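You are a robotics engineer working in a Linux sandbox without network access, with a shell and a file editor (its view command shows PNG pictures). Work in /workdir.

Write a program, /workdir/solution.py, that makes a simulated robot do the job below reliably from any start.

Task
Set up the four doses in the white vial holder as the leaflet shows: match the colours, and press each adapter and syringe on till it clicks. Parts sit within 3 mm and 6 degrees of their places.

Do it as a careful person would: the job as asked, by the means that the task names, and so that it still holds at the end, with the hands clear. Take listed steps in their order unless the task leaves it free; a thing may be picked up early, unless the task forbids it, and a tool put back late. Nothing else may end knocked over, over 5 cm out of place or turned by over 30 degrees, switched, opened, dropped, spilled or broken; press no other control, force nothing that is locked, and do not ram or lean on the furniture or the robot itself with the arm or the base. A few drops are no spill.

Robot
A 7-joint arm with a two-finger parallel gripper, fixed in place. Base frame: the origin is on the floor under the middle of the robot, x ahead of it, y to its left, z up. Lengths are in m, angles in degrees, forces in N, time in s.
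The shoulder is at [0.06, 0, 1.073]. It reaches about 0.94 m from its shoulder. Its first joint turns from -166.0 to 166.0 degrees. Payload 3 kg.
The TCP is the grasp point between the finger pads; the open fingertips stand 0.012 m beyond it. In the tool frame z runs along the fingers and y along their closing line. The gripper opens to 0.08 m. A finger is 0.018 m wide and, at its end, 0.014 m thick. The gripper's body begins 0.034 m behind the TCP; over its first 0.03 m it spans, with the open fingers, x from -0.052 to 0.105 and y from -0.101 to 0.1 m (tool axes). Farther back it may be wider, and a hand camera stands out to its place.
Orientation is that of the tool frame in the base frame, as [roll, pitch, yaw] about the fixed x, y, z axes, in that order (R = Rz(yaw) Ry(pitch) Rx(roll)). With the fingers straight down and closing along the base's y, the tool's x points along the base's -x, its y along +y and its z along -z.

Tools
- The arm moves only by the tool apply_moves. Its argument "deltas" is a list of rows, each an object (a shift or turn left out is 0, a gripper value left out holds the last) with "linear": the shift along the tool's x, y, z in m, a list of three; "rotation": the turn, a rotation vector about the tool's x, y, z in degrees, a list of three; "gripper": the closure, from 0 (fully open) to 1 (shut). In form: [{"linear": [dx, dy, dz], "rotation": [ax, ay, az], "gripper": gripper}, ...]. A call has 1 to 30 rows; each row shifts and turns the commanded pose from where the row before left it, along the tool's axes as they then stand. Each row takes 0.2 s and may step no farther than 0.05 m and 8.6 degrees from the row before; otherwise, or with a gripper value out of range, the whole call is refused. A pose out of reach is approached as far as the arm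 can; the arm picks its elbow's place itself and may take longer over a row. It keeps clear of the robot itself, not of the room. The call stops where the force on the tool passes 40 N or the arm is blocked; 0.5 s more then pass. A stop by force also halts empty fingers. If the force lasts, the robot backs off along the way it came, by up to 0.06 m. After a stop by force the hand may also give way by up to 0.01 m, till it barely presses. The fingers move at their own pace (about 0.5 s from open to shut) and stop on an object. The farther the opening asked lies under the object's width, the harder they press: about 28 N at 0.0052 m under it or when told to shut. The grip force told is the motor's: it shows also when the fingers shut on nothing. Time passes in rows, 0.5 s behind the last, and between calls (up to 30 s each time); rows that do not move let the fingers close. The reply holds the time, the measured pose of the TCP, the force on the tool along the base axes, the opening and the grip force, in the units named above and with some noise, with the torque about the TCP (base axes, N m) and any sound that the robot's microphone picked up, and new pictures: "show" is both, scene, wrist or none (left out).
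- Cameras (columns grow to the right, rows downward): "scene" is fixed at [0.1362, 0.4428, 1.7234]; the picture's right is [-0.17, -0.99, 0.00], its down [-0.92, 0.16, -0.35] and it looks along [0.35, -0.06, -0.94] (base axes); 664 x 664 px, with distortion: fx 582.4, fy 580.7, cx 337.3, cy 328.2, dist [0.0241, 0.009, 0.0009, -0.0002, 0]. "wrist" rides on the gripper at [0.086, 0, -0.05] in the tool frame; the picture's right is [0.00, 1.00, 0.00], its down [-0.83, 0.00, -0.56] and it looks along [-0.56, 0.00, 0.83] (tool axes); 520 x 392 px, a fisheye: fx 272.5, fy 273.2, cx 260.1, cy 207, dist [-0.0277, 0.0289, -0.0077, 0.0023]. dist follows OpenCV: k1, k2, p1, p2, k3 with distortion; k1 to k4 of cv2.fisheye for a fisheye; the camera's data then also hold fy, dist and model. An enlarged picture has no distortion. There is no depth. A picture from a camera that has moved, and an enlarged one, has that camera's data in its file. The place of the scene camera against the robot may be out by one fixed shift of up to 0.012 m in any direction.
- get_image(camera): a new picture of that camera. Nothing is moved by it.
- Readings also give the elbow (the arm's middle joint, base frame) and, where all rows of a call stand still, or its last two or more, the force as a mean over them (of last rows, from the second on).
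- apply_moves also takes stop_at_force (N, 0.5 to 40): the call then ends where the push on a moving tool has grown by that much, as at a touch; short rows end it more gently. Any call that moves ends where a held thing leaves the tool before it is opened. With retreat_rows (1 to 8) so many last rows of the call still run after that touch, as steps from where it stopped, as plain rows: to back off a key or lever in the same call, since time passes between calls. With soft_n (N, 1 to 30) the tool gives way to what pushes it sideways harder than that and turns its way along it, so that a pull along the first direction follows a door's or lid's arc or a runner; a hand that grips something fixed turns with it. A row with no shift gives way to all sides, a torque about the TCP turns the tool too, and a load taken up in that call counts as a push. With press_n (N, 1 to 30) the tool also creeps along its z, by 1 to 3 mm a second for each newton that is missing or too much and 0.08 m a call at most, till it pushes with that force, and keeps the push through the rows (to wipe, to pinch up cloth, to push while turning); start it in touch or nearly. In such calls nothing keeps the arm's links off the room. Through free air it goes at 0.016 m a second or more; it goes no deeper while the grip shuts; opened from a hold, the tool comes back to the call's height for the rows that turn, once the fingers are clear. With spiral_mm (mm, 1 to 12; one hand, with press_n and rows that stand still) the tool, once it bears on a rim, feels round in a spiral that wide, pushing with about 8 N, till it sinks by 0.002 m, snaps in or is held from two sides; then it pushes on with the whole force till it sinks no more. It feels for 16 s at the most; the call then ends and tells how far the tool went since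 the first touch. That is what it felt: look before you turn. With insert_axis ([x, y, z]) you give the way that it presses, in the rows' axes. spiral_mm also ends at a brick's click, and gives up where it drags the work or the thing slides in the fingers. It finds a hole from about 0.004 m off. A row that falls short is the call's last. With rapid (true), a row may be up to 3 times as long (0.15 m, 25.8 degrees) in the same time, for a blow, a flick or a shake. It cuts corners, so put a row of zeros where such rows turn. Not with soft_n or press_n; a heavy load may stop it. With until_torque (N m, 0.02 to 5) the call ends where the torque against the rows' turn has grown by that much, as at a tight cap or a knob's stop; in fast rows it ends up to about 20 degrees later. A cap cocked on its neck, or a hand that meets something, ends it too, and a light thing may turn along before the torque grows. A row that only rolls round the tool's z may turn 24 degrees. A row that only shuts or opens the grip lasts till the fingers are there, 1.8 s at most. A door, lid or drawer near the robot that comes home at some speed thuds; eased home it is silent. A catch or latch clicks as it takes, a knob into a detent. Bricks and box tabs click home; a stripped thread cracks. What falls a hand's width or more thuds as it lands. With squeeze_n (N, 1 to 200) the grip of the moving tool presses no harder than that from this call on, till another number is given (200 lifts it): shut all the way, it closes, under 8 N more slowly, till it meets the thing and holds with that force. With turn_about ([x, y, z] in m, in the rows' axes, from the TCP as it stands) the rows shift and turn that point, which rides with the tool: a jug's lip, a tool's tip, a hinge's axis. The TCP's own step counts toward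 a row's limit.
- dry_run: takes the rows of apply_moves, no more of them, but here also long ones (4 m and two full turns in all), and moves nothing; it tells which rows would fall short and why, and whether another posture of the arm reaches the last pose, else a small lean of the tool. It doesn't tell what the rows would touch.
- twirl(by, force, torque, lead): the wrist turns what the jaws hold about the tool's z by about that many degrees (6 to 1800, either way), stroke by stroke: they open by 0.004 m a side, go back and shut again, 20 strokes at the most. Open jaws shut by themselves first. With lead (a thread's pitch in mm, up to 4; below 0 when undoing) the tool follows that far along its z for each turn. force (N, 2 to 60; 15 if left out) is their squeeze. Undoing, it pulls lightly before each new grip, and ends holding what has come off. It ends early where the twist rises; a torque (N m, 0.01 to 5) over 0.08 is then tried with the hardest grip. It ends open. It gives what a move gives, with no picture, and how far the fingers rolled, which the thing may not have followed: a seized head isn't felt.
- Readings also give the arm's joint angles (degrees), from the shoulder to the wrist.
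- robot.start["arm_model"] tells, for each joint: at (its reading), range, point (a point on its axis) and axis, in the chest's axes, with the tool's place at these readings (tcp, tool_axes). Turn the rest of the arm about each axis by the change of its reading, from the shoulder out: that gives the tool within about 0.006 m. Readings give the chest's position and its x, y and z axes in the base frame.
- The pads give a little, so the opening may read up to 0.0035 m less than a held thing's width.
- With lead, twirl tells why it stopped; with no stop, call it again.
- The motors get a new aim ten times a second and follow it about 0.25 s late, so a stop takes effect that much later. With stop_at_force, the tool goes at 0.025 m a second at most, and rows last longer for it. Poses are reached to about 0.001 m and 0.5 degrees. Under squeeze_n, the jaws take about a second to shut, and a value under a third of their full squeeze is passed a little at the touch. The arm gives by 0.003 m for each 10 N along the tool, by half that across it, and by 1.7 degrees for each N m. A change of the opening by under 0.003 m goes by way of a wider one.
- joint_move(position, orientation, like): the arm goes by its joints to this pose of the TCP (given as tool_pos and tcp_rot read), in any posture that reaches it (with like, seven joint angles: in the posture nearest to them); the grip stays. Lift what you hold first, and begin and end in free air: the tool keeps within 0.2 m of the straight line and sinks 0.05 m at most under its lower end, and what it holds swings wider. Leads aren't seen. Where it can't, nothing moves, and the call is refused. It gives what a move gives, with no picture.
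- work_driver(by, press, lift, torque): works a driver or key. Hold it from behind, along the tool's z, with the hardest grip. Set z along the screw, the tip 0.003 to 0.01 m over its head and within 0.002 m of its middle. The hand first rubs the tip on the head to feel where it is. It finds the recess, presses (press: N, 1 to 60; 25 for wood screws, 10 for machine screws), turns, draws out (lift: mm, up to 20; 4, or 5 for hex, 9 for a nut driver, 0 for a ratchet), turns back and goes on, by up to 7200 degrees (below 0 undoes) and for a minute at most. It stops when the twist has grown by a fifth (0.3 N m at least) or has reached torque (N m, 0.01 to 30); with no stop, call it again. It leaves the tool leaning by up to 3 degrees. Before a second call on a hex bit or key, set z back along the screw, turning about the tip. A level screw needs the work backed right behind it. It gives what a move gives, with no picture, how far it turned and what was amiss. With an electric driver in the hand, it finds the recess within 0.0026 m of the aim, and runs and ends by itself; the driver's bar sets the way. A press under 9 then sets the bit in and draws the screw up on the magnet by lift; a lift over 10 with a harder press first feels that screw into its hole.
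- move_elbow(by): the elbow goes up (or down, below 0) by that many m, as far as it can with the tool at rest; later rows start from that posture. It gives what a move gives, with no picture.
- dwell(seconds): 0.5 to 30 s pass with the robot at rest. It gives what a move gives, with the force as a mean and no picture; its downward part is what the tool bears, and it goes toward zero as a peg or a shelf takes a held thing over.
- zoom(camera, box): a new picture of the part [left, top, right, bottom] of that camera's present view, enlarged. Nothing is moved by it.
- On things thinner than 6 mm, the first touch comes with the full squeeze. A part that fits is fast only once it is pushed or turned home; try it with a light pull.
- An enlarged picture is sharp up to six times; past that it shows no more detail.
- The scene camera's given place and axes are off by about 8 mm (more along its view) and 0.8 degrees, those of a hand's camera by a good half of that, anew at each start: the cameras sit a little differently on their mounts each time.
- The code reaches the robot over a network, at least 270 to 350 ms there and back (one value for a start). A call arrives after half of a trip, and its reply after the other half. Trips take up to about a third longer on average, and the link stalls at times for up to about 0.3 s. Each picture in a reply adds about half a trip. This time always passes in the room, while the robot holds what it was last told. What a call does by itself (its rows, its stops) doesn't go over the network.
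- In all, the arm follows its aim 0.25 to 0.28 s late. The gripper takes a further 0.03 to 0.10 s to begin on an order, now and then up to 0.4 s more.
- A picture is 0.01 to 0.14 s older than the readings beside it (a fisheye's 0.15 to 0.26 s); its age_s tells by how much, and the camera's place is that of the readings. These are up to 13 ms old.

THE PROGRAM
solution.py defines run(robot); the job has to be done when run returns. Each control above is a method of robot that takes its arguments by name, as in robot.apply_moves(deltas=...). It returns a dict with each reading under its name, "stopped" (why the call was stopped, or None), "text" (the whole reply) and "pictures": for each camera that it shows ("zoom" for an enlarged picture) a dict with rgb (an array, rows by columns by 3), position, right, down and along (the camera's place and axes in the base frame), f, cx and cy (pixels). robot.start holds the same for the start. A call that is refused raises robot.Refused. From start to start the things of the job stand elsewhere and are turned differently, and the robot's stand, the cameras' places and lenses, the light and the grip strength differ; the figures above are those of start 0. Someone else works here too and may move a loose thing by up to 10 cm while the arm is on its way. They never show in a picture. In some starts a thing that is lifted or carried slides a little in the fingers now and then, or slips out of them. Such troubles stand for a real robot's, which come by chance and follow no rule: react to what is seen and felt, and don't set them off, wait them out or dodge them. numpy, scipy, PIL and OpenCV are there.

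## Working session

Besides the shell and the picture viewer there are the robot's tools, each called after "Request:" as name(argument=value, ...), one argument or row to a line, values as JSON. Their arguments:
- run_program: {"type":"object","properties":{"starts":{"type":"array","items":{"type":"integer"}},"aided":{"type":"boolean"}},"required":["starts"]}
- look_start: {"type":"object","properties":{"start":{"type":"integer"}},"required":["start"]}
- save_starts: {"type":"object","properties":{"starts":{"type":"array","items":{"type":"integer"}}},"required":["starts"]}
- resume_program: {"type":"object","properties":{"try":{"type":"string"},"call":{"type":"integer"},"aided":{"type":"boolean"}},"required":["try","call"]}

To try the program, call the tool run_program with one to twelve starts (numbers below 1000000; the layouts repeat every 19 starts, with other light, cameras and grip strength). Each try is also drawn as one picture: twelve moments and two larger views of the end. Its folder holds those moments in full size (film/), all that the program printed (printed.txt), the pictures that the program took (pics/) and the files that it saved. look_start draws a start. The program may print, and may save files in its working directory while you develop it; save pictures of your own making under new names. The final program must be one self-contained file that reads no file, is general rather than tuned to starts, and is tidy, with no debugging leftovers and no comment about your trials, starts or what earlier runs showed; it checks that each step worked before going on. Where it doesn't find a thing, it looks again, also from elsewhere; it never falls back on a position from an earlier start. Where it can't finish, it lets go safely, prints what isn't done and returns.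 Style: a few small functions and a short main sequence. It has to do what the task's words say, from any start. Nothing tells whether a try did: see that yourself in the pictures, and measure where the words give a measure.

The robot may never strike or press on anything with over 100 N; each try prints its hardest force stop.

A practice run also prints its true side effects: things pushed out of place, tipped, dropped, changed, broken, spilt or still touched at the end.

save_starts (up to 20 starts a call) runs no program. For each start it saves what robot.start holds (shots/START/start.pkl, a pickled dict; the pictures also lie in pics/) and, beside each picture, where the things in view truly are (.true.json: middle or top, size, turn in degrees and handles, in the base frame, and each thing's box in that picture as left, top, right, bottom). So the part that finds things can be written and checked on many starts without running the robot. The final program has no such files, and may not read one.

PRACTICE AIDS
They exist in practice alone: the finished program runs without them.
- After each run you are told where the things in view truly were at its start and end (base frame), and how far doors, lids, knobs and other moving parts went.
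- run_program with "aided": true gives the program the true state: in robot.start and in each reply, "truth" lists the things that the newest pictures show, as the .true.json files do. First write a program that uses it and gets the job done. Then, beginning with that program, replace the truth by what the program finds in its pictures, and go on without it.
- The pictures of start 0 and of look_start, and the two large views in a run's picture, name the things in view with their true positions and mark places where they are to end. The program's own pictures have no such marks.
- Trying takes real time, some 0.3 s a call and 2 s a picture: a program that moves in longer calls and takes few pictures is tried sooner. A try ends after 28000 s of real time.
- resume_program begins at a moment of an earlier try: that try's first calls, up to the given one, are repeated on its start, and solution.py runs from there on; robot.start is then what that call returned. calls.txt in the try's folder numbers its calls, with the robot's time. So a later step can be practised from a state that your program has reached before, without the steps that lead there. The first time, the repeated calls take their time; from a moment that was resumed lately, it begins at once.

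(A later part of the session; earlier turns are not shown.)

View /workdir/runs/051_start2024/film.png

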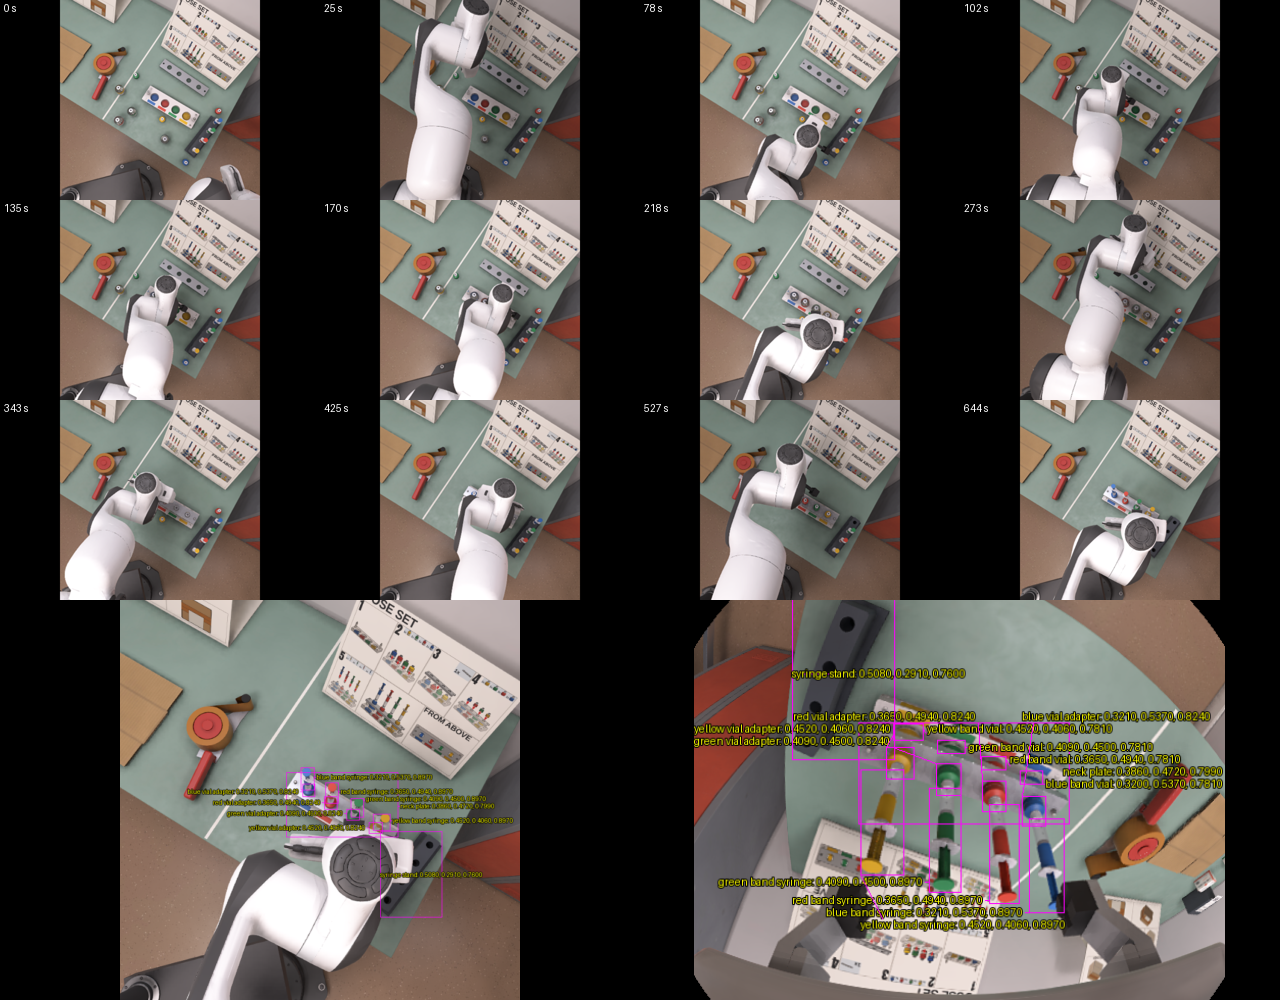

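```bash
cd /workdir && cat src/a_core.py src/f_work.py
```

```text
"""Sets up the four doses: vials into their wells, neck plate, adapters, syringes.

Lengths are in m and angles in degrees unless a name says otherwise. A pose is a 4 x 4 matrix.
"""
from collections import namedtuple
from contextlib import suppress
from functools import cache, cached_property

import cv2
import numpy as np
from scipy.ndimage import gaussian_filter1d
from scipy.optimize import least_squares
from scipy.spatial.transform import Rotation

UP = np.array([0.0, 0.0, 1.0])
SHOULDER = np.array([0.06, 0.0, 1.073])
TABLE = 0.74

# The holder's frame: on the table under its middle, x along the wells, y away from the labels.
HOLDER_TOP, PLATE_TOP = 0.022, 0.013
WELLS = (np.arange(4) - 1.5) * 0.062
POSTS = (-0.131, 0.131)
LABEL = -0.0319

# How far a fit may shift and turn (radians) a thing: flat on the table, standing, in its seat, in the fingers.
FLAT = [0.01, 0.01, 1e-9, 1e-9, 1e-9, 0.05]
STANDING = [0.005, 0.005, 0.0005, 0.015, 0.015, 1e-9]
SEATED = [0.003, 0.003, 0.003, 0.03, 0.03, 1e-9]
IN_HAND = {"vial": [0.002, 0.001, 0.003, 0.005, 0.05, 0.005],
           "plate": [0.002, 0.001, 0.003, 0.005, 0.05, 0.005],
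           "adapter": [0.0005, 0.001, 0.0005, 0.005, 0.006, 0.005],
           "syringe": [0.002, 0.001, 0.003, 0.005, 0.05, 0.3]}

# The gap that is wanted round the hand, and the overlap of its generous outline at which a move is given up.
ROOM, CLASH = 0.003, 0.008

# rests: heights over the table at which the part may stand, the usual one first; seat: its height in its place;
# depth: how far it goes in; grip: height of the TCP over its foot; opening, width: of the fingers round it and on it;
# press: in N; turn: steps of yaw that leave it alike; clear: the share of its outline that shows in the fingers;
# profile: radii and the heights up to which they hold.
Kind = namedtuple("Kind", "rests seat depth grip opening width press turn clear profile")
KINDS = {
    "vial": Kind((0, 0.006, 0.022), 0.006, 0.016, 0.069, 0.036, 0.0195, 12, 10, 0.83, [(0.021, 0.053), (0.01, 0.069)]),
    "plate": Kind((0, 0.0525, 0.0645), 0.0525, 0.016, 0.0145, 0.066, 0.0507, 10, 180, 0.58, None),
    "adapter": Kind((0, 0.022, 0.0655, 0.074), 0.067, 0.008, 0.035, 0.03, 0.014, 24, 10, 0.72,
                    [(0.0145, 0.018), (0.0075, 0.034)]),
    "syringe": Kind((0.006, 0.097), 0.092, 0.009, 0.109, 0.028, 0.0102, 12, 180, 0.83, [(0.014, 0.092), (0.009, 0.13)]),
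}
Part = namedtuple("Part", "kind colour")
PLATE = Part("plate", None)
PARTS = [Part(kind, colour) for kind in KINDS for colour in ([None] if kind == "plate" else range(4))]
CLICKING = ("adapter", "syringe")

# Places of the hand to look from, in the holder's frame: along it, behind it, height, yaw and lean.
OVERVIEW = [(0, -0.1, 0.3, -90, 15), (0.18, -0.1, 0.32, -90, 20), (0.2, 0.06, 0.32, -90, 20),
            (0.12, 0.05, 0.32, -30, 25), (0, 0.06, 0.32, -90, 0), (-0.18, 0.06, 0.3, -130, 15),
            (-0.16, -0.1, 0.3, -90, 20)]
CLOSE_UPS = [(-0.03, 0, 0.17, -165, 0), (-0.04, -0.03, 0.17, -130, 20), (0, 0.03, 0.2, -90, -15),
             (0.02, -0.03, 0.17, -60, 20), (0.04, 0, 0.19, -10, 0)]
FRONT = [(-0.06, -0.1, 0.27, -115, -10), (0.06, -0.1, 0.27, -65, -10)]

# Where to aim, in mm from a seat, each time that a part does not go in.
FEELERS = [(0, 0), (0, 0), (0, 0), (1.5, 0), (0, 1.5), (-1.5, 0), (0, -1.5), (3, 0), (-3, 0)]

# Boxes of the hand camera's picture to enlarge.
WIDE, MIDDLE, NEAR = [110, 40, 410, 340], [110, 70, 410, 370], [145, 162, 375, 392]


class Trouble(Exception):
    """A step did not work."""


class Wreck(Trouble):
    """What was already built has come apart, so that trying again is of no use."""


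# ---------------------------------------------------------------- poses

def pose(xyz=(0, 0, 0), yaw=0.0, pitch=0.0, roll=0.0):
    T = np.eye(4)
    T[:3, :3] = Rotation.from_euler("xyz", [roll, pitch, yaw], degrees=True).as_matrix()
    T[:3, 3] = xyz
    return T


def nudge(step):
    """The pose for a shift and a rotation vector in radians."""
    T = pose(step[:3])
    T[:3, :3] = Rotation.from_rotvec(step[3:]).as_matrix()
    return T


def hand(xyz, yaw, lean=0.0):
    """Fingers down, the camera's side towards yaw; lean turns the fingers towards that side."""
    return pose(xyz, yaw, -lean, 180)


def put(T, points):
    return np.asarray(points, float) @ T[:3, :3].T + T[:3, 3]


def shifted(T, by):
    return pose(by) @ T


def yaw_of(T):
    return np.degrees(np.arctan2(T[1, 0], T[0, 0]))


def tilt_of(T):
    """The angle between the pose's z and the vertical, up or down."""
    return np.degrees(np.arccos(min(abs(T[2, 2]), 1)))


def unit(v):
    return v / (np.linalg.norm(v, axis=-1, keepdims=True) + 1e-12)


inv = np.linalg.inv
MOUNT = pose((0.086, 0, -0.05), pitch=-34.08) @ pose(yaw=90)  # the hand's camera, in the tool frame
WORK_AREA = pose((0.4, 0.3, TABLE)), 0.4  # the middle and half size of the table within reach
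LYING = pose((0, 0, 0.021), pitch=90)  # a vial on its side
SLIDES = [pose((x, 0, z), pitch=tilt)  # ways in which a part may have slid in the fingers
          for tilt in (0, -8, 8) for x in (0, -0.004, 0.004) for z in (0, 0.004, -0.003, 0.008, 0.013)]


# ---------------------------------------------------------------- pictures

class Lens:
    """What the pictures tell about a camera: its mounting error and how it shows the colours."""

    def __init__(self):
        self.error, self.white, self.colours, self.table = np.zeros(6), None, None, None


class View:
    """A picture with its camera, and maps of what shows in it."""

    def __init__(self, picture, lens, opening=None):
        self.data, self.lens, self.opening = picture, lens, opening
        axes = np.array([picture["right"], picture["down"], picture["along"]]).T
        self.given = pose(picture["position"])
        self.given[:3, :3] = Rotation.from_matrix(axes).as_matrix()

    @property
    def camera(self):
        return self.given @ nudge(self.lens.error)

    @property
    def tool(self):
        return self.given @ inv(MOUNT)

    @cached_property
    def rgb(self):
        rgb = self.data["rgb"].astype(np.float32)
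        return rgb / (np.percentile(rgb.min(2), 97) if self.lens.white is None else self.lens.white)

    @cached_property
    def pale(self):
        return np.minimum(self.rgb.min(2), 1.1)

    @cached_property
    def vivid(self):
        return np.ptp(self.rgb, axis=2) / (self.rgb.max(2) + 0.05)

    @cached_property
    def hue(self):
        return chroma(cv2.GaussianBlur(self.rgb, (0, 0), 0.7))

    @cached_property
    def covered(self):
        """How much each pixel differs from the bare table (0 to 1)."""
        return np.minimum(np.linalg.norm(self.hue - self.lens.table, axis=2) / np.linalg.norm(self.lens.table), 1)

    @cached_property
    def sharp(self):
        """How much each pixel lies on an edge (0 to 1)."""
        smooth = cv2.GaussianBlur(self.rgb, (0, 0), 0.8)
        slope = np.linalg.norm(np.hypot(cv2.Sobel(smooth, -1, 1, 0), cv2.Sobel(smooth, -1, 0, 1)), axis=2)
        return slope / (slope + 0.25)

    @cached_property
    def tints(self):
        """For each of the four colours, how much each pixel is like it (0 to 1)."""
        hue, colours = self.hue, self.lens.colours
        strength, match = hue @ colours.T / (colours ** 2).sum(1), unit(hue) @ unit(colours).T
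        return np.clip(strength / 0.3 - 1.1, 0, 1) * np.clip((match - 0.88) / 0.07, 0, 1)

    def project(self, points):
        d = self.data
        x, y, z = np.moveaxis(put(inv(self.camera), points), -1, 0)
        centre = np.array([d["cx"], d["cy"]])
        if d.get("model") == "fisheye":
            r = np.hypot(x, y) + 1e-12
            angle = np.minimum(np.arctan2(r, z), 1.5)
            gain, centre = angle * np.polyval([*d["dist"][::-1], 1], angle ** 2) / r, centre - 0.5
        else:
            gain = 1 / np.maximum(z, 1e-3)
            if "dist" in d:
                gain = gain * np.polyval([d["dist"][1], d["dist"][0], 1], (x * x + y * y) * gain ** 2)
        return np.stack([x * gain * d["f"], y * gain * d.get("fy", d["f"])], -1) + centre

    def sample(self, image, points):
        """The image's values where these points show; NaN outside the picture."""
        return pixels(image, self.project(points))

    def hidden(self, points):
        """Which points lie behind the fingers."""
        if self.opening is None:
            return np.zeros(points.shape[:-1], bool)
        x, y, z = np.moveaxis(put(inv(self.tool), points) - MOUNT[:3, 3], -1, 0)
        part = -0.077 / np.minimum(x, -1e-6)
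        return (part < 1) & (part * z < 0.064) & (part * np.abs(y) > 0.38 * self.opening)


def pixels(image, at):
    """The image's values at these places; NaN outside it."""
    values = cv2.remap(image, at.reshape(-1, *at.shape[-2:]).astype(np.float32), None, cv2.INTER_LINEAR,
                       borderValue=[np.nan] * 4)
    return values.reshape(at.shape[:-1] + image.shape[2:])


def chroma(rgb):
    level = np.log(rgb + 0.04)
    return level - level.mean(-1, keepdims=True)


# ---------------------------------------------------------------- the arm

class Arm:
    """Keeps track of the commanded pose, the newest readings and what was heard."""

    def __init__(self, robot):
        self.robot, self.lens = robot, Lens()
        self.state, self.sounds = robot.start, []
        self.aim = self.home = self.pose

    @property
    def pose(self):
        roll, pitch, yaw = self.state["tcp_rot"]
        return pose(self.state["tool_pos"], yaw, pitch, roll)

    @property
    def width(self):
        return self.state["grip_width"]

    def call(self, control, **arguments):
        try:
            reply = getattr(self.robot, control)(**arguments)
        except self.robot.Refused as refusal:
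            raise Trouble(f"the robot refused: {refusal}")
        if "tool_pos" in reply:
            self.state = reply
        if "heard" in reply:
            self.sounds.append(str(reply["heard"]))
        return reply

    def move(self, *goals, step=0.04, width=None, rest=1, **options):
        """Goes through the poses; returns True if it got there without a stop."""
        path = [self.aim] + [T for a, b in zip((self.aim,) + goals, goals) for T in line(a, b, step)]
        rows = [{"linear": row[:3, 3].tolist(),
                 "rotation": Rotation.from_matrix(row[:3, :3]).as_rotvec(degrees=True).tolist()}
                for row in (inv(a) @ b for a, b in zip(path, path[1:]))] + [{} for _ in range(rest)]
        if width is not None:
            rows[0]["gripper"] = 1 - width / 0.08
        for first in range(0, len(rows), 30):
            reply = self.call("apply_moves", deltas=rows[first:first + 30], **options)
            if reply["stopped"] or "out of reach" in reply["text"]:
                self.aim = self.pose
                return False
        self.aim = path[-1]
        return True

    def ease(self, goal, stages=3):
        """Comes to the goal in stages, each from the measured pose, to make up for friction; False at a touch."""
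        for left in range(stages, 0, -1):
            self.aim = self.pose
            stage = shifted(goal, (self.aim - goal)[2, 3] * (1 - 1 / left) * UP)
            if not self.move(stage, step=0.004, rest=0, stop_at_force=5):
                return False
        self.aim = self.pose
        return True

    def feel(self, goal, force, step=0.003):
        """Goes down to the goal, or till the push has grown by force; returns True if it met something."""
        met = not self.move(goal, step=step, stop_at_force=force)
        if met:
            self.aim = shifted(goal, (self.pose - goal)[2, 3] * UP)
        return met

    def shut(self):
        """Shuts the fingers, once more if a jolt has halted them."""
        return self.move(width=0) or self.move(width=0)

    def rise(self, height, step=0.02, rest=0):
        return self.move(shifted(self.aim, height * UP), step=step, rest=rest)

    def swing(self, goal):
        """Goes to the goal by the joints, in the posture with the elbow upright."""
        towards, now = easiest_yaw(goal) - 225, self.state["joint angles"]
        with suppress(Trouble):
            self.call("joint_move", position=goal[:3, 3].tolist(),
                      orientation=Rotation.from_matrix(goal[:3, :3]).as_euler("xyz", degrees=True).tolist(),
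                      like=[towards, 0, 0, now[3], 0, now[5], towards + 180 - wrist_yaw(goal)])
        self.aim = self.pose

    def unwind(self):
        """High over the table, rights the elbow if it has wandered aside, so that the arm keeps its reach."""
        if abs(self.state["joint angles"][2]) > 15 and self.aim[2, 3] > TABLE + 0.25:
            self.swing(self.aim)

    def withdraw(self):
        """Rises clear of the things; if the arm's posture bars that, it goes by its joints to where it began."""
        if not self.move(reachable(shifted(self.aim, max(TABLE + 0.3 - self.aim[2, 3], 0) * UP)), rest=0):
            self.swing(self.home)

    def look(self, box=None):
        if box is None:
            return View(self.call("get_image", camera="wrist")["pictures"]["wrist"], self.lens, self.width)
        return View(self.call("zoom", camera="wrist", box=box)["pictures"]["zoom"], self.lens, self.width)


def easiest_yaw(T):
    """The yaw at which the last joint is in the middle of its range, for a tool at this place."""
    x, y, _ = T[:3, 3] - SHOULDER
    return np.degrees(np.arctan2(y, x)) + 225


def wrist_yaw(T):
    """The tool's yaw, counted so that it runs without a jump over the last joint's range."""
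    middle = easiest_yaw(T)
    return (yaw_of(T) - middle + 180) % 360 - 180 + middle


def line(start, goal, step):
    """Poses along a straight line up to the goal, turning the way round that the last joint allows."""
    turn = wrist_yaw(goal) - wrist_yaw(start)
    rest = Rotation.from_matrix((inv(pose(yaw=turn) @ start) @ goal)[:3, :3]).as_rotvec()
    shift = goal[:3, 3] - start[:3, 3]
    count = int(max(1, np.ceil(np.linalg.norm(shift) / step),
                    np.ceil((abs(turn) + np.degrees(np.linalg.norm(rest))) / 8.4)))
    poses = []
    for part in np.arange(1, count + 1) / count:
        poses.append(pose(yaw=turn * part) @ start @ nudge([0, 0, 0, *rest * part]))
        poses[-1][:3, 3] = start[:3, 3] + shift * part
    return poses


# ---------------------------------------------------------------- taking and setting parts

def best_hand(bench, part, opening, *choices):
    """The roomiest hand pose in reach and its room, from the first list of choices that gives room enough.

    Where several have room, it is one that needs little leaning and turning.
    """
    boxes, points, easy = hand_boxes(opening), bench.obstacles(part), wrist_yaw(bench.arm.aim)
    points = points[np.linalg.norm((points - sum(choices, [])[0][:3, 3])[:, :2], axis=1) < 0.3]

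    def merit(T):
        room = gap(T, boxes, points)
        return 5 * min(room, 0.005) + 0.2 * min(room, 0.02) - 4e-4 * tilt_of(T) - 2.5e-5 * abs(wrist_yaw(T) - easy)
< truncated lines 362-379 >
... what they hold."""
    arm = bench.arm
    come_down(arm, grip, opening)
    arm.shut()
    held = inv(arm.pose) @ bench.places[part]
    squared_by_pads = nudge([0, 0, 0, *np.cross(held[:3, 2], held[:3, 2] * [1, 0, 1])])
    bench.load, bench.held, bench.opening = part, squared_by_pads @ held, opening
    if measure(bench, SLIDES[:3]) < 0.45 or abs((bench.held @ inv(held))[0, 3]) > 0.004:
        let_go(bench)
        raise Trouble("it does not sit right in the fingers")


def lift(bench):
    """Lifts the part clear and checks that it, and nothing more, came up."""
    arm, height = bench.arm, 0.05 if bench.load.kind == "syringe" else 0.01
    arm.rise(height, 0.01, rest=3)
    debug("  weight", arm.state["mean force"])
    if arm.state["grasp_force"] < 5 or not bench.holding:
        let_go(bench)
        raise Trouble("it slipped out")
    if arm.state["mean force"][2] < -4:
        arm.feel(shifted(arm.aim, -height * UP), 8)
        let_go(bench)
        raise Trouble("something came up with it")
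    measure(bench)


def pick(bench, part):
    """Grips a round part that stands upright."""
    arm, spec, place = bench.arm, KINDS[part.kind], bench.places[part]
    grips = [place @ hand((spec.grip + abs(lean) * 7e-5) * UP, yaw, lean)
             for yaw in range(0, 360, spec.turn) for lean in (0, -10, 10, 20, 30, 40)]
    rolled = [grip @ pose(roll=roll) for grip in grips for roll in (-8, 8) if part.kind == "adapter"]
    grip, room = best_hand(bench, part, spec.opening, grips, rolled)
    if room < -CLASH:
        raise Trouble("the hand can't get to it")
    debug("pick", *part, round(yaw_of(inv(bench.holder) @ grip)), round(np.degrees(np.arcsin(grip[2, 0]))), round(np.degrees(np.arcsin(grip[2, 1]))), room)
    bench.travel(shifted(grip, 0.05 * UP), width=0.06)
    share, stands = fit_part([arm.look(WIDE)], part, pose(place[:3, 3], yaw_of(grip)), STANDING)
    debug("  hover", share, (stands - place)[:3, 3], round(tilt_of(stands), 1))
    if share < 0.5:
        raise Trouble("it is no longer where it was seen")
    bench.places[part] = stands
    take(bench, part, shifted(grip, put(stands, spec.grip * UP) - put(place, spec.grip * UP)), spec.opening)


def measure(bench, slides=SLIDES):
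    """Notes where the part now sits in the fingers; returns how well its outline fits there."""
    part, view = bench.load, bench.arm.look(WIDE if bench.load == PLATE else NEAR)
    if not bench.holding:
        raise Trouble("it is not in the fingers")
    best, held, clear = -np.inf, bench.held, KINDS[part.kind].clear
    for slide in slides:
        share, seen = fit_part([view], part, view.tool @ slide @ bench.held, IN_HAND[part.kind], view.tool)
        slid = inv(view.tool) @ seen @ inv(bench.held)
        score = share - 0.008 * tilt_of(slid) - 4 * np.linalg.norm(slid[:3, 3])
        if score > best:
            best, held = score, slid @ bench.held
        if best > clear:
            break
    change = inv(bench.held) @ held
    debug("  held", bench.arm.width, round(best, 2), change[:3, 3], "tilt %.1f" % np.degrees(change[0, 2]), "yaw %.1f" % yaw_of(change), slide[:3, 3])
    if best > clear - 0.2:
        bench.held = held
    return best


def carry(bench, target, depth):
    """Brings the part over the target, turned as suits the hand; returns the target so turned."""
    goals = [target @ pose(yaw=yaw) @ inv(bench.held) for yaw in range(0, 360, KINDS[bench.load.kind].turn)]
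    choices = [goals[:1], goals[1:]] if bench.load == PLATE else [goals]
    goal, room = best_hand(bench, bench.load, bench.opening, *choices)
    if room < -CLASH:
        raise Trouble("the hand can't get to its place")
    debug("  carry", round(yaw_of(inv(bench.holder) @ goal)), room)
    bench.travel(shifted(goal, (depth + 0.018) * UP))
    return goal @ bench.held


def lower(bench, target, depth, force):
    """Lines the part up over the target and presses it down; returns how far from the target it ended."""
    arm = bench.arm
    measure(bench)
    goal = target @ inv(bench.held)
    arm.sounds.clear()
    if arm.ease(shifted(goal, min(depth + 0.003, (arm.pose - goal)[2, 3]) * UP)):
        debug("  over", (arm.pose - goal)[:2, 3])
        arm.feel(shifted(goal, -0.016 * UP), force)
    measure(bench)
    left = inv(target) @ arm.pose @ bench.held
    debug("  pressed", left[:3, 3], round(tilt_of(left), 1), arm.sounds)
    return left[:3, 3]


def let_go(bench):
    """Opens the fingers and rises; if the part comes along, sets it back and tries anew.

    The thumb rest of a syringe that has slid can stick in a pad, so the loosened fingers first slide down off it.
    """
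    arm, kind, start = bench.arm, bench.load.kind, bench.arm.aim
    bench.load, slid = None, max(inv(bench.held)[2, 3] - KINDS[kind].grip, 0)
    for deeper in (0.003, 0.009, 0.015):
        if kind == "syringe":
            arm.move(width=0.015)
            arm.feel(shifted(start, -(slid + deeper) * UP), 30)
            debug("  slid down", slid, (arm.pose - start)[2, 3], arm.state["force"], arm.state["stopped"])
        arm.move(width=bench.opening)
        if arm.move(shifted(start, 0.04 * UP), step=0.005, rest=0, stop_at_force=1.5):
            return
        debug("NOTE came along", deeper, arm.state["force"])
        arm.feel(start, 8)
    arm.rise(0.04)


def set_down(bench, spot):
    """Stands the part gently on the spot."""
    depth = 0.036 if bench.load.kind == "syringe" else 0
    bench.places[bench.load] = spot = carry(bench, spot, depth)
    lower(bench, spot, depth, 4)
    let_go(bench)


def bring(bench):
    """Takes the gripped part to its seat, unless it lies there already; returns the seat, turned as the part is."""
    part = bench.load
    seat, place = bench.seat(part), bench.places[part]
    away = np.linalg.norm((place - seat)[:2, 3])
    if part.kind in CLICKING and away < 0.004:
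        return pose(seat[:3, 3], yaw_of(place))
    lift(bench)
    if part == PLATE and away < 0.035:
        return seat @ pose(yaw=180 * round(yaw_of(inv(seat) @ place) / 180))
    return carry(bench, seat, KINDS[part.kind].depth)


def put_in(bench):
    """Presses the gripped part into its seat; if it does not go in, allows for the arm's drift and feels round."""
    arm, part, spec = bench.arm, bench.load, KINDS[bench.load.kind]
    seat, drift = bring(bench), np.zeros(2)
    for feeler in FEELERS:
        aside = np.divide(feeler, 1000) - drift
        *miss, height = lower(bench, seat @ pose((*aside, 0)), spec.depth, spec.press)
        home = np.hypot(*aside + miss) < 0.004 and -0.003 < height < (0.001 if part.kind in CLICKING else 0.002)
        if home or any("snap" in sound for sound in arm.sounds):
            bench.places[part] = seat
            bench.done.add(part)
            return let_go(bench)
        if height < -0.012:
            bench.done.clear()
            raise Wreck("what it goes on is no longer in the holder")
        drift = (drift + np.clip(miss, -0.002, 0.002)) / 2
        arm.rise(spec.depth + 0.018 - height, 0.005)
    raise Trouble("it would not go in")


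def stand_up(bench, part):
    """Takes a lying vial aslant by its cap and raises it so far that it settles on its foot."""
    def aslant(*ways):
        return [ground @ pose((0.067, 0, 0.021), roll=roll) @ pose(pitch=lean) @ hand(0.006 * UP, yaw)
                for yaw, lean in ways for roll in (0, -12, 12)]
    arm, place = bench.arm, bench.places[part]
    ground = place @ inv(LYING)
    slanted, flatter = aslant((180, 30), (180, 40), (0, 25)), aslant((180, 20), (0, 10), (0, 0))
    grip, room = best_hand(bench, part, 0.034, slanted, flatter)
    debug("stand up", room, grip is not None and round(np.degrees(np.arcsin(grip[2, 0]))))
    if room < -ROOM:
        raise Trouble("it has fallen where the hand has no room")
    bench.travel(shifted(grip, 0.06 * UP), width=0.06)
    view = arm.look(WIDE)
    share, lies = best_of(fit_part([view], part, ground @ pose((x, -6e-4 * turn, 0), turn) @ LYING, FLAT, ground)
                          for turn in (0, -7, 7) for x in (0, -0.004, 0.004))
    debug("  hover", share, (lies - place)[:3, 3], yaw_of(inv(ground) @ lies @ inv(LYING)))
    if share < 0.4:
        raise Trouble("it is no longer where it was seen")
    come_down(arm, lies @ inv(place) @ grip, 0.034)
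    arm.shut()
    settled = lies @ pose((0.021, 0, 0), pitch=-20) @ pose((-0.021, 0, 0))
    bench.load, bench.held, bench.opening = part, inv(arm.pose) @ settled, 0.05
    carry(bench, ground @ pose((0.035, 0, 0)), 0)
    arm.feel(shifted(arm.aim, -0.025 * UP), 3)
    let_go(bench)


# ---------------------------------------------------------------- the neck plate

def view_plate(bench):
    """Looks at the plate from close by and returns its exact pose."""
    plate = bench.places[PLATE]
    side = -90 if abs(yaw_of(inv(bench.holder) @ plate)) < 90 else 90
    bench.travel(reachable(plate @ pose(yaw=side) @ hand((0.015, 0, 0.2), 0)), width=0.08)
    view = bench.arm.look(WIDE)
    _, plate = spot_plate([view], plate, 0.015, 0.001, range(-4, 5))
    share, plate = fit_part([view], PLATE, plate, FLAT)
    debug("plate", share, plate[:3, 3], yaw_of(plate), (plate - bench.places[PLATE])[:3, 3])
    if share < 0.5:
        raise Trouble("it is no longer where it was seen")
    bench.places[PLATE] = plate
    return plate


def take_plate(bench, grip, opening):
    """Goes over the grip, makes sure that the plate still lies there, and takes it."""
    bench.travel(shifted(grip, 0.04 * UP), width=opening)
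    share, plate = fit_part([bench.arm.look(WIDE)], PLATE, bench.places[PLATE], FLAT)
    debug("  hoverplate", share, (plate - bench.places[PLATE])[:3, 3], yaw_of(inv(plate) @ bench.places[PLATE]))
    if share < 0.45:
        raise Trouble("it is no longer where it was seen")
    grip, bench.places[PLATE] = plate @ inv(bench.places[PLATE]) @ grip, plate
    take(bench, PLATE, grip, opening)


def grip_across(bench, plate):
    """The best grip across the middle of a plate at this pose, and its room; by choice one that need not turn it."""
    spec = KINDS["plate"]
    height = spec.grip if plate[2, 3] < TABLE + 0.05 else 0.011
    grips = [plate @ hand((u, 0, height), yaw) for yaw in (0, 180) for u in (0, -0.008, 0.008)]
    direct = [grip for grip in grips if in_reach(bench.seat(PLATE) @ inv(plate) @ grip)]
    return best_hand(bench, PLATE, spec.opening, direct, grips)


def parking(bench, plate):
    """A free spot near by at which the plate can be taken across its middle; failing that, on top of the vials."""
    points, box = bench.obstacles(PLATE), bounds(shape("plate"))
    now = put(inv(bench.holder), plate[:3, 3])[1]
    spots = [bench.holder @ pose((u, now + v, 0)) for u in (-0.062, 0, 0.062) for v in np.arange(-0.05, 0.051, 0.005)]
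    rooms = np.array([min(gap(spot, box, points), grip_across(bench, spot)[1], 0.012) for spot in spots])
    best = np.argmax(rooms - 0.03 * np.linalg.norm(np.array(spots)[:, :3, 3] - plate[:3, 3], axis=1))
    debug("  parking", put(inv(bench.holder), spots[best][:3, 3]), rooms[best])
    return spots[best] if rooms[best] > ROOM + 0.0015 else bench.holder @ pose((WELLS[1], 0, KINDS["plate"].rests[2]))


def park_plate(bench, plate):
    """Lifts the plate by two of its holes and lays it where its sides are free."""
    def by_holes(*middles):
        return [plate @ hand((u, 0, 0.0055), yaw, lean) @ pose((0, 0, -0.012))
                for u in middles for yaw in (90, 270) for lean in (0, 5, 10, -5, -10)]
    grip, room = best_hand(bench, PLATE, 0.048, by_holes(0), by_holes(-0.062, 0.062))
    if room < 0:
        raise Trouble("there is no room to take it")
    debug("  along", room, round(yaw_of(inv(bench.holder) @ grip)), round(tilt_of(grip)), put(inv(plate), grip[:3, 3]))
    take_plate(bench, grip, 0.048)
    lift(bench)
    set_down(bench, parking(bench, plate))


def pick_plate(bench):
    """Grips the plate across its middle, after moving it if the hand has no room for that."""
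    for _ in range(3):
        plate = view_plate(bench)
        grip, room = grip_across(bench, plate)
        debug("  across", room)
        if room > ROOM:
            return take_plate(bench, grip, KINDS["plate"].opening)
        park_plate(bench, plate)
    raise Trouble("there is no room to take it")


# ---------------------------------------------------------------- the job

def name(part):
    return "the neck plate" if part == PLATE else f"the {part.kind} of dose {part.colour + 1}"


def free_hand(bench):
    """Stands what the hand holds back where it came from, or else right where it is, and lifts the hand."""
    arm = bench.arm
    try:
        if bench.holding:
            set_down(bench, bench.places[bench.load])
    except Trouble:
        if bench.holding:
            arm.feel(shifted(arm.aim, (TABLE - arm.aim[2, 3]) * UP), 4, 0.005)
            let_go(bench)
    bench.load = None
    arm.rise(0.04)
    arm.withdraw()


def set_part(bench, part):
    """Puts one part into its seat; after any trouble it looks the table over, each time from elsewhere."""
    for aside in (None, (0, 0), (0.04, -0.03), (-0.04, -0.04), (0, -0.07), (0.02, 0)):
        try:
            if aside:
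                bench.take_stock(bench.look_from(OVERVIEW, aside=aside))
            if part in bench.places and tilt_of(bench.places[part]) > 45:
                stand_up(bench, part)
                bench.take_stock(bench.look_from(OVERVIEW))
            if part not in bench.places or tilt_of(bench.places[part]) > 45:
                raise Trouble("it was not found standing")
            if part == PLATE:
                pick_plate(bench)
            else:
                pick(bench, part)
            return put_in(bench)
        except Trouble as trouble:
            print(f"Trouble with {name(part)}: {trouble}.")
            debug("TROUBLE", *part, trouble)
            free_hand(bench)
            if isinstance(trouble, Wreck):
                break
    raise Trouble(f"{name(part)} could not be set")


def set_all(bench, kind):
    """Sets the parts of one kind, looks them over, and finds and sets again any that do not show in their seats."""
    parts = [part for part in PARTS if part.kind == kind]
    for part in parts:
        set_part(bench, part)
    again = bench.amiss(parts)
    if again:
        print("Setting again:", ", ".join(map(name, again)))
        debug("NOTE amiss", again)
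        bench.done.difference_update(again)
        bench.take_stock(bench.look_from(OVERVIEW))
    for part in again:
        set_part(bench, part)


def run(robot):
    bench = Bench(Arm(robot))
    try:
        bench.find_holder()
        for kind in KINDS:
            set_all(bench, kind)
        print("All four doses are set up.")
    except Trouble as trouble:
        print(f"Stopped: {trouble}. Not done:", ", ".join(name(part) for part in PARTS if part not in bench.done))
    bench.arm.withdraw()
```

```bash
cd /workdir && awk '{printf "%s ", $0; if (NR%6==0) print ""}' runs/051_start2024/calls.txt | sed 's/apply_moves/M/g; s/get_image/I/g; s/joint_move/J/g; s/zoom/Z/g; s/ s / /g'; echo; ls runs/051_start2024/pics | head -5; ls runs/051_start2024/pics | wc -l; cat src/z_dev.py; cat build.sh final.sh
```

```text
1 5.6 M 2 5.9 I 3 7.7 J 4 10.4 M 5 10.8 I 6 13.6 M 
7 13.9 I 8 17.4 M 9 17.8 I 10 21.8 M 11 22.1 I 12 25.3 M 
13 25.7 I 14 28.7 M 15 29.0 I 16 30.7 J 17 35.3 M 18 35.7 I 
19 38.9 M 20 39.2 I 21 42.9 M 22 43.3 I 23 46.7 M 24 47.0 I 
25 50.6 M 26 51.0 I 27 77.5 M 28 77.8 Z 29 79.6 M 30 80.8 M 
31 82.5 M 32 83.8 M 33 85.7 M 34 86.9 M 35 87.4 Z 36 89.5 M 
37 89.8 Z 38 95.1 M 39 95.5 Z 40 97.0 M 41 98.3 M 42 99.6 M 
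43 102.0 M 44 102.4 Z 45 103.9 M 46 106.5 M 47 109.8 M 48 110.2 Z 
49 112.0 M 50 113.4 M 51 114.7 M 52 115.9 M 53 117.7 M 54 118.9 M 
55 119.2 Z 56 121.3 M 57 121.7 Z 58 127.8 M 59 128.1 Z 60 129.6 M 
61 130.9 M 62 132.2 M 63 135.1 M 64 135.4 Z 65 137.0 M 66 139.6 M 
67 142.6 M 68 143.0 Z 69 144.8 M 70 146.2 M 71 147.6 M 72 148.8 M 
73 150.6 M 74 151.9 M 75 152.2 Z 76 154.3 M 77 154.7 Z 78 160.5 M 
79 160.8 Z 80 162.3 M 81 163.6 M 82 164.8 M 83 167.7 M 84 168.1 Z 
85 169.6 M 86 172.3 M 87 176.0 M 88 176.4 Z 89 178.1 M 90 179.3 M 
91 180.6 M 92 182.0 M 93 183.9 M 94 185.1 M 95 185.5 Z 96 187.6 M 
97 188.1 Z 98 195.3 M 99 195.7 Z 100 197.2 M 101 198.5 M 102 199.7 M 
103 202.5 M 104 202.8 Z 105 204.3 M 106 207.0 M 107 213.2 M 108 213.6 Z 
109 215.4 J 110 218.5 M 111 218.8 Z 112 223.5 M 113 223.8 Z 114 227.0 M 
115 227.4 Z 116 229.1 M 117 231.2 M 118 234.5 M 119 234.8 I 120 237.7 M 
121 238.0 I 122 239.8 J 123 242.4 M 124 242.8 I 125 244.5 J 126 247.8 M 
127 248.1 I 128 252.1 M 129 252.4 I 130 255.6 M 131 255.9 I 132 258.9 M 
133 259.3 I 134 270.0 J 135 273.5 M 136 273.8 Z 137 279.0 M 138 279.4 Z 
139 281.1 M 140 282.4 M 141 283.6 M 142 284.8 M 143 286.7 M 144 288.5 M 
145 288.8 Z 146 290.9 M 147 291.4 Z 148 296.2 M 149 296.5 Z 150 298.0 M 
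151 299.3 M 152 300.6 M 153 303.4 M 154 303.7 Z 155 305.2 M 156 307.9 M 
157 313.4 M 158 313.7 Z 159 315.3 J 160 318.4 M 161 318.8 Z 162 323.4 M 
163 323.8 Z 164 325.4 M 165 326.9 M 166 328.2 M 167 329.4 M 168 331.2 M 
169 332.3 M 170 333.4 M 171 333.7 Z 172 335.7 M 173 336.0 Z 174 342.5 M 
175 342.9 Z 176 344.3 M 177 345.6 M 178 346.8 M 179 349.9 M 180 350.3 Z 
181 352.0 M 182 354.7 M 183 361.7 M 184 362.0 Z 185 363.7 M 186 365.1 M 
187 366.6 M 188 367.8 M 189 369.6 M 190 370.9 M 191 371.3 Z 192 373.4 M 
193 373.6 Z 194 379.4 M 195 379.7 Z 196 381.2 M 197 382.5 M 198 383.7 M 
199 386.5 M 200 386.8 Z 201 393.1 M 202 395.7 M 203 399.4 M 204 399.7 Z 
205 401.4 M 206 402.9 M 207 404.4 M 208 405.6 M 209 407.5 M 210 408.8 M 
211 409.1 Z 212 411.1 M 213 411.5 Z 214 417.7 M 215 418.0 Z 216 425.1 M 
217 426.3 M 218 427.6 M 219 430.3 M 220 430.7 Z 221 438.7 M 222 441.4 M 
223 449.1 M 224 449.4 Z 225 451.1 M 226 452.4 M 227 453.6 M 228 455.2 M 
229 457.1 M 230 458.3 M 231 458.6 Z 232 460.8 M 233 461.1 Z 234 465.8 M 
235 466.1 Z 236 467.6 M 237 468.9 M 238 470.1 M 239 472.8 M 240 473.2 Z 
241 474.6 M 242 477.4 M 243 480.7 M 244 481.1 Z 245 484.1 M 246 484.4 Z 
247 489.8 J 248 493.6 M 249 494.0 Z 250 495.9 M 251 497.3 M 252 498.6 M 
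253 500.0 M 254 501.9 M 255 503.2 M 256 503.5 Z 257 506.4 M 258 506.8 Z 
259 512.8 M 260 513.1 Z 261 514.5 M 262 515.9 M 263 517.1 M 264 519.6 M 
265 520.0 Z 266 521.5 M 267 523.0 M 268 524.0 M 269 526.7 M 270 530.4 M 
271 530.8 Z 272 532.5 M 273 533.9 M 274 535.2 M 275 536.6 M 276 538.4 M 
277 539.6 M 278 540.0 Z 279 542.9 M 280 543.2 Z 281 548.4 M 282 548.8 Z 
283 550.3 M 284 551.5 M 285 552.7 M 286 555.3 M 287 555.7 Z 288 557.2 M 
289 558.6 M 290 559.9 M 291 562.5 M 292 566.1 M 293 566.4 Z 294 568.2 M 
295 569.4 M 296 570.7 M 297 572.0 M 298 573.9 M 299 575.1 M 300 575.5 Z 
301 578.4 M 302 578.7 Z 303 583.3 M 304 583.6 Z 305 585.1 M 306 586.4 M 
307 587.6 M 308 590.1 M 309 590.5 Z 310 592.2 M 311 593.7 M 312 594.7 M 
313 597.3 M 314 600.6 M 315 601.0 Z 316 602.8 M 317 604.0 M 318 605.2 M 
319 606.7 M 320 608.5 M 321 609.8 M 322 610.1 Z 323 613.0 M 324 613.3 Z 
325 617.7 M 326 618.0 Z 327 619.5 M 328 620.7 M 329 621.9 M 330 624.5 M 
331 624.9 Z 332 626.4 M 333 627.8 M 334 629.1 M 335 631.7 M 336 636.4 M 
337 636.7 Z 338 638.1 J 339 641.0 M 340 641.4 Z 341 643.8 M 
000_scene.json
000_scene.png
000_wrist.json
000_wrist.png
003_wrist.json
194


import pickle, time
np.set_printoptions(suppress=True, precision=1, linewidth=200)
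LOG = []
NOTES = open("notes.txt", "w")


def debug(*things):
    def show(t):
        if isinstance(t, np.ndarray):
            return str((t * 1000).round(1))
        return "%.4f" % t if isinstance(t, (float, np.floating)) else str(t)
    print("[%d]" % len(LOG), *map(show, things), file=NOTES, flush=True)


plain_call, plain_move, plain_run = Arm.call, Arm.move, run


def logged_call(self, control, **arguments):
    reply = plain_call(self, control, **arguments)
    LOG.append(dict(control=control, arguments=arguments, aim=self.aim, reply=dict(reply)))
    if reply.get("stopped") and ("stop_at_force" not in arguments or "leaves" in str(reply["stopped"])):
        debug("STOP", reply["stopped"])
    if "heard" in reply and reply["heard"] != "snap":
        debug("HEARD", reply["heard"])
    return reply


def logged_move(self, *goals, **options):
    done = plain_move(self, *goals, **options)
    LOG[-1]["after"] = self.aim
    return done


def run(robot):
    Arm.call, Arm.move = logged_call, logged_move
    try:
        plain_run(robot)
    finally:
        pickle.dump(LOG, open("log.pkl", "wb"))
#!/bin/bash
cd /workdir; cat src/[a-s]_*.py $@ > solution.py; python3 -m pyflakes solution.py 2>/dev/null; python3 -m py_compile solution.py
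#!/bin/sh
cat src/[a-s]_*.py | grep -v -E '^\s*(debug\(|change = inv)' > solution.py
```

```bash
cd /workdir && sed -n 1,45p src/f_work.py; cat src/e_bench.py
```

```text
# ---------------------------------------------------------------- taking and setting parts

def best_hand(bench, part, opening, *choices):
    """The roomiest hand pose in reach and its room, from the first list of choices that gives room enough.

    Where several have room, it is one that needs little leaning and turning.
    """
    boxes, points, easy = hand_boxes(opening), bench.obstacles(part), wrist_yaw(bench.arm.aim)
    points = points[np.linalg.norm((points - sum(choices, [])[0][:3, 3])[:, :2], axis=1) < 0.3]

    def merit(T):
        room = gap(T, boxes, points)
        return 5 * min(room, 0.005) + 0.2 * min(room, 0.02) - 4e-4 * tilt_of(T) - 2.5e-5 * abs(wrist_yaw(T) - easy)
    best, most = None, -np.inf
    for poses in choices:
        T = max(filter(in_reach, poses), key=merit, default=None)
        if T is not None and gap(T, boxes, points) > most:
            best, most = T, gap(T, boxes, points)
        if most > ROOM:
            break
    return best, most


def come_down(arm, grip, opening):
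    arm.move(shifted(grip, 0.035 * UP), width=opening, rest=2)
    if not arm.ease(shifted(grip, 0.011 * UP)) or arm.feel(grip, 4):
        raise Trouble("the hand met something on its way down")


def take(bench, part, grip, opening):
    """Comes down to the grip, shuts the fingers and checks what they hold."""
    arm = bench.arm
    come_down(arm, grip, opening)
    arm.shut()
    held = inv(arm.pose) @ bench.places[part]
    squared_by_pads = nudge([0, 0, 0, *np.cross(held[:3, 2], held[:3, 2] * [1, 0, 1])])
    bench.load, bench.held, bench.opening = part, squared_by_pads @ held, opening
    if measure(bench, SLIDES[:3]) < 0.45 or abs((bench.held @ inv(held))[0, 3]) > 0.004:
        let_go(bench)
        raise Trouble("it does not sit right in the fingers")


def lift(bench):


# ---------------------------------------------------------------- the bench

class Bench:
    """What is known of the things on the table, and the looks that tell it."""

    def __init__(self, arm):
        self.arm = arm
        self.holder = self.leaflet = self.stand_yaw = None
        self.places, self.done = {}, set()
        self.load = self.held = self.opening = None

    @property
    def holding(self):
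        return self.load is not None and self.arm.width > KINDS[self.load.kind].width / 2

    def seat(self, part):
        return self.holder @ pose((0 if part == PLATE else WELLS[part.colour], 0, KINDS[part.kind].seat))

    def in_stand(self):
        return [part for part, T in self.places.items() if part.kind == "syringe" and T[2, 3] < TABLE + 0.05]

    def obstacles(self, without=None):
        """Points on all that the hand has to keep clear of."""
        post = np.vstack([column(0.0065, 0.063), column(0.004, 0.077)])
        points = [put(self.holder, np.vstack([slab(0.29, 0.084, HOLDER_TOP)] + [post + (u, 0, 0) for u in POSTS]))]
        points += [put(T, shape(part.kind)) for part, T in self.places.items() if part != without]
        points += [put(self.places[part], slab(0.06, 0.056, 0.034)) for part in self.in_stand()]
        if self.leaflet is not None:
            points.append(put(self.leaflet @ pose((0, -0.005, 0), roll=70), slab(0.42, 0.28, 0) + (0, 0.14, 0)))
        return np.vstack(points)

    def travel(self, goal, width=None):
        """Rises, crosses no higher than is needed to clear all things, and comes down to the goal."""
        arm, points = self.arm, self.obstacles(self.load)
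        bodies = [(np.eye(4), hand_boxes(max(arm.width, width or 0)))]
        if self.load:
            bodies.append((self.held, bounds(shape(self.load.kind))))
        else:
            arm.unwind()
        for height in np.arange(max(arm.aim[2, 3], goal[2, 3]), TABLE + 0.4, 0.01):
            ends = [reachable(shifted(T, (height - T[2, 3]) * UP)) for T in (arm.aim, goal)]
            near = points[points[:, 2] > height - 0.16]
            gaps = (gap(T @ at, boxes, near) for T in line(*ends, 0.02) for at, boxes in bodies)
            if not len(near) or all(room > 0.012 for room in gaps):
                break
        arrived = arm.move(*ends, goal, step=0.02 if self.load else 0.04, width=width, rest=2)
        if self.load and not self.holding:
            raise Trouble("it slipped out")
        if not arrived:
            raise Trouble("the arm was stopped on its way")

    def look_from(self, spots, box=None, aside=(0, 0)):
        views = []
        for u, v, height, yaw, lean in spots:
            self.travel(reachable(self.holder @ hand((u + aside[0], v + aside[1], height), yaw, lean)), width=0.08)
            views.append(self.arm.look(box))
        return views

    def find_holder(self):
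        """Finds the holder roughly from afar, then exactly with the hand's camera; swings the arm to look again."""
        arm, home = self.arm, self.arm.home
        for swing in (-30, 20, -60, 0):
            score, self.holder = best_of(spot_holder(View(picture, Lens()), *WORK_AREA, 0.005, range(0, 360, 3))
                                         for picture in arm.state["pictures"].values())
            if score > 0.7:
                views = self.look_from(OVERVIEW + CLOSE_UPS)
                self.holder, misfit = calibrate(views[len(OVERVIEW):], self.holder)
                debug("holder", self.holder[:3, 3], yaw_of(self.holder), misfit, self.arm.lens.error, score)
                if misfit < 0.0004:
                    learn_colours(views[len(OVERVIEW):], self.holder)
                    return self.take_stock([View(view.data, view.lens, view.opening) for view in views])
            arm.rise(home[2, 3] - arm.aim[2, 3])
            arm.move(pose(SHOULDER, swing) @ shifted(home, -SHOULDER), rest=2, show="both")
        raise Trouble("the holder was not found")

    def take_stock(self, views):
        """Notes where the leaflet is, and all parts that are not yet in their places."""
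        score, leaflet = spot_leaflet(views, self.holder)
        if score > 0.35:
            self.leaflet = leaflet
        self.places = {part: self.places[part] for part in self.done}
        for kind in KINDS:
            wanted = [part for part in PARTS if part.kind == kind and part not in self.done]
            found = [spot_parts(views, kind, shifted(self.holder, rest * UP), 0.16 if k else 0.34)
                     for k, rest in enumerate(KINDS[kind].rests) if wanted]
            for part in wanted:
                score, place = best_of(finds[part.colour] for finds in found)
                debug("  stock", *part, [round(float(finds[part.colour][0]), 2) for finds in found])
                if score < 0.7 and kind == "vial":
                    score, place = best_of([(score, place), spot_fallen(views, part.colour, self.holder)])
                    debug("  fallen", score, place[:3, 3], place[:3, 2])
                if score > 0.5:
                    self.places[part] = place
        row = [self.places[part][:3, 3] for part in self.in_stand()]
        if len(row) > (1 if self.stand_yaw is None else 2):
            along = np.linalg.svd(row - np.mean(row, 0))[2][0]
            self.stand_yaw = np.degrees(np.arctan2(along[0], -along[1]))
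        if self.stand_yaw is not None:
            self.places.update({part: pose(self.places[part][:3, 3], self.stand_yaw) for part in self.in_stand()})

    def amiss(self, parts):
        """Looks at the holder from its front; returns those of the parts that do not show in their seats."""
        views = self.look_from(FRONT, MIDDLE)

        def seated(part):
            share, seen = fit_part(views, part, self.seat(part), SEATED)
            off = np.linalg.norm(put(seen, shape(part.kind)) - put(self.seat(part), shape(part.kind)), axis=1).max()
            debug("  seated", *part, round(share, 2), off)
            return share > 0.25 and off < (0.004 if part.kind == "adapter" else 0.006)
        return [part for part in parts if not seated(part)]
```

```bash
cd /workdir && cmp solution.py tmp/final_v4.py && cat > solution.py <<'EOF'
def run(robot):
    s = robot.start
    print({k: s[k] for k in ("tool_pos", "tcp_rot", "force", "grip_width", "stopped") if k in s})
    for _ in range(2):
        r = robot.apply_moves(deltas=[{"gripper": 1}, {}])
        print({k: r[k] for k in ("tool_pos", "force", "grip_width", "grasp_force", "stopped", "heard") if k in r})
EOF
```

```text
(no output)
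```

Request:
resume_program(
  try="051_start2024",
  call=168,
)

```text
start 2024: the program ran to its end; ended at 334 s after 2 calls; force stops 1, the hardest at 40 N; side effects: dk blue adapter is still touched; picture: runs/052_start2024/film.png
truly, at the start (base frame, m): neck plate middle [0.496, 0.609, 0.746], turned 130.0 degrees; blue band vial middle [0.32, 0.321, 0.775], turned 36.0 degrees; red band vial middle [0.124, 0.461, 0.775], turned 136.0 degrees; green band vial middle [0.195, 0.49, 0.775], turned -105.0 degrees; yellow band vial middle [0.158, 0.615, 0.775], turned -44.0 degrees; blue vial adapter middle [0.391, 0.194, 0.757], turned 22.0 degrees; blue band syringe middle [0.575, 0.341, 0.811], turned -53.0 degrees; red vial adapter middle [0.617, 0.393, 0.757], turned -19.0 degrees; red band syringe middle [0.487, 0.274, 0.811], turned -53.0 degrees; green vial adapter middle [0.253, 0.676, 0.757], turned 163.0 degrees; green band syringe middle [0.532, 0.308, 0.811], turned -53.0 degrees; yellow vial adapter middle [0.332, 0.42, 0.757], turned 45.0 degrees; yellow band syringe middle [0.44, 0.24, 0.811], turned -53.0 degrees; syringe stand middle [0.508, 0.291, 0.76], turned -53.0 degrees
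truly, at the end (base frame, m): neck plate middle [0.387, 0.472, 0.799], turned 135.0 degrees; blue band vial middle [0.32, 0.537, 0.781], turned 36.0 degrees; red band vial middle [0.364, 0.494, 0.781], turned 136.0 degrees; green band vial middle [0.409, 0.449, 0.781], turned -105.0 degrees; yellow band vial middle [0.452, 0.405, 0.781], turned -4.0 degrees; blue vial adapter middle [0.392, 0.193, 0.757], turned 22.0 degrees; blue band syringe middle [0.575, 0.341, 0.811], turned -53.0 degrees; red vial adapter middle [0.617, 0.393, 0.757], turned -19.0 degrees; red band syringe middle [0.487, 0.274, 0.811], turned -53.0 degrees; green vial adapter middle [0.253, 0.676, 0.757], turned 163.0 degrees; green band syringe middle [0.532, 0.308, 0.811], turned -53.0 degrees; yellow vial adapter middle [0.332, 0.42, 0.757], turned 45.0 degrees; yellow band syringe middle [0.44, 0.24, 0.811], turned -53.0 degrees; syringe stand middle [0.508, 0.291, 0.76], turned -53.0 degrees
truly, parts that move: left spill locker door turns from 0 (shut) to 105 (open) degrees: 0 at the start, 0 to 0 on the way, 0 at the end; brown ward carton right bottom flap turns from 90 (shut) to 0 (open) degrees: -0 at the start, -0 to -0 on the way, -0 at the end; brown ward carton right wall turns from 90 (shut) to 0 (open) degrees: 2 at the start, 2 to 2 on the way, 2 at the end
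{'tool_pos': [0.3915, 0.1927, 0.7765], 'tcp_rot': [179.7, 10.0, -125.0], 'force': [0.2, -0.5, 0.0], 'grip_width': 0.0301, 'stopped': None}
{'tool_pos': [0.3915, 0.1929, 0.7768], 'force': [1.4, -0.8, -0.6], 'grip_width': 0.014, 'grasp_force': 22.4, 'stopped': 'stopped in row 1: the force on the tool passed its limit at 40 N (the readings are from after the stop); the commanded pose is now the measured one'}
{'tool_pos': [0.3915, 0.193, 0.7768], 'force': [0.3, -0.1, -0.2], 'grip_width': 0.014, 'grasp_force': 21.9, 'stopped': None}
```

```bash
cd /workdir && cp tmp/final_v4.py solution.py && cmp solution.py runs/051_start2024/solution.py && echo restored
```

```text
restored
```

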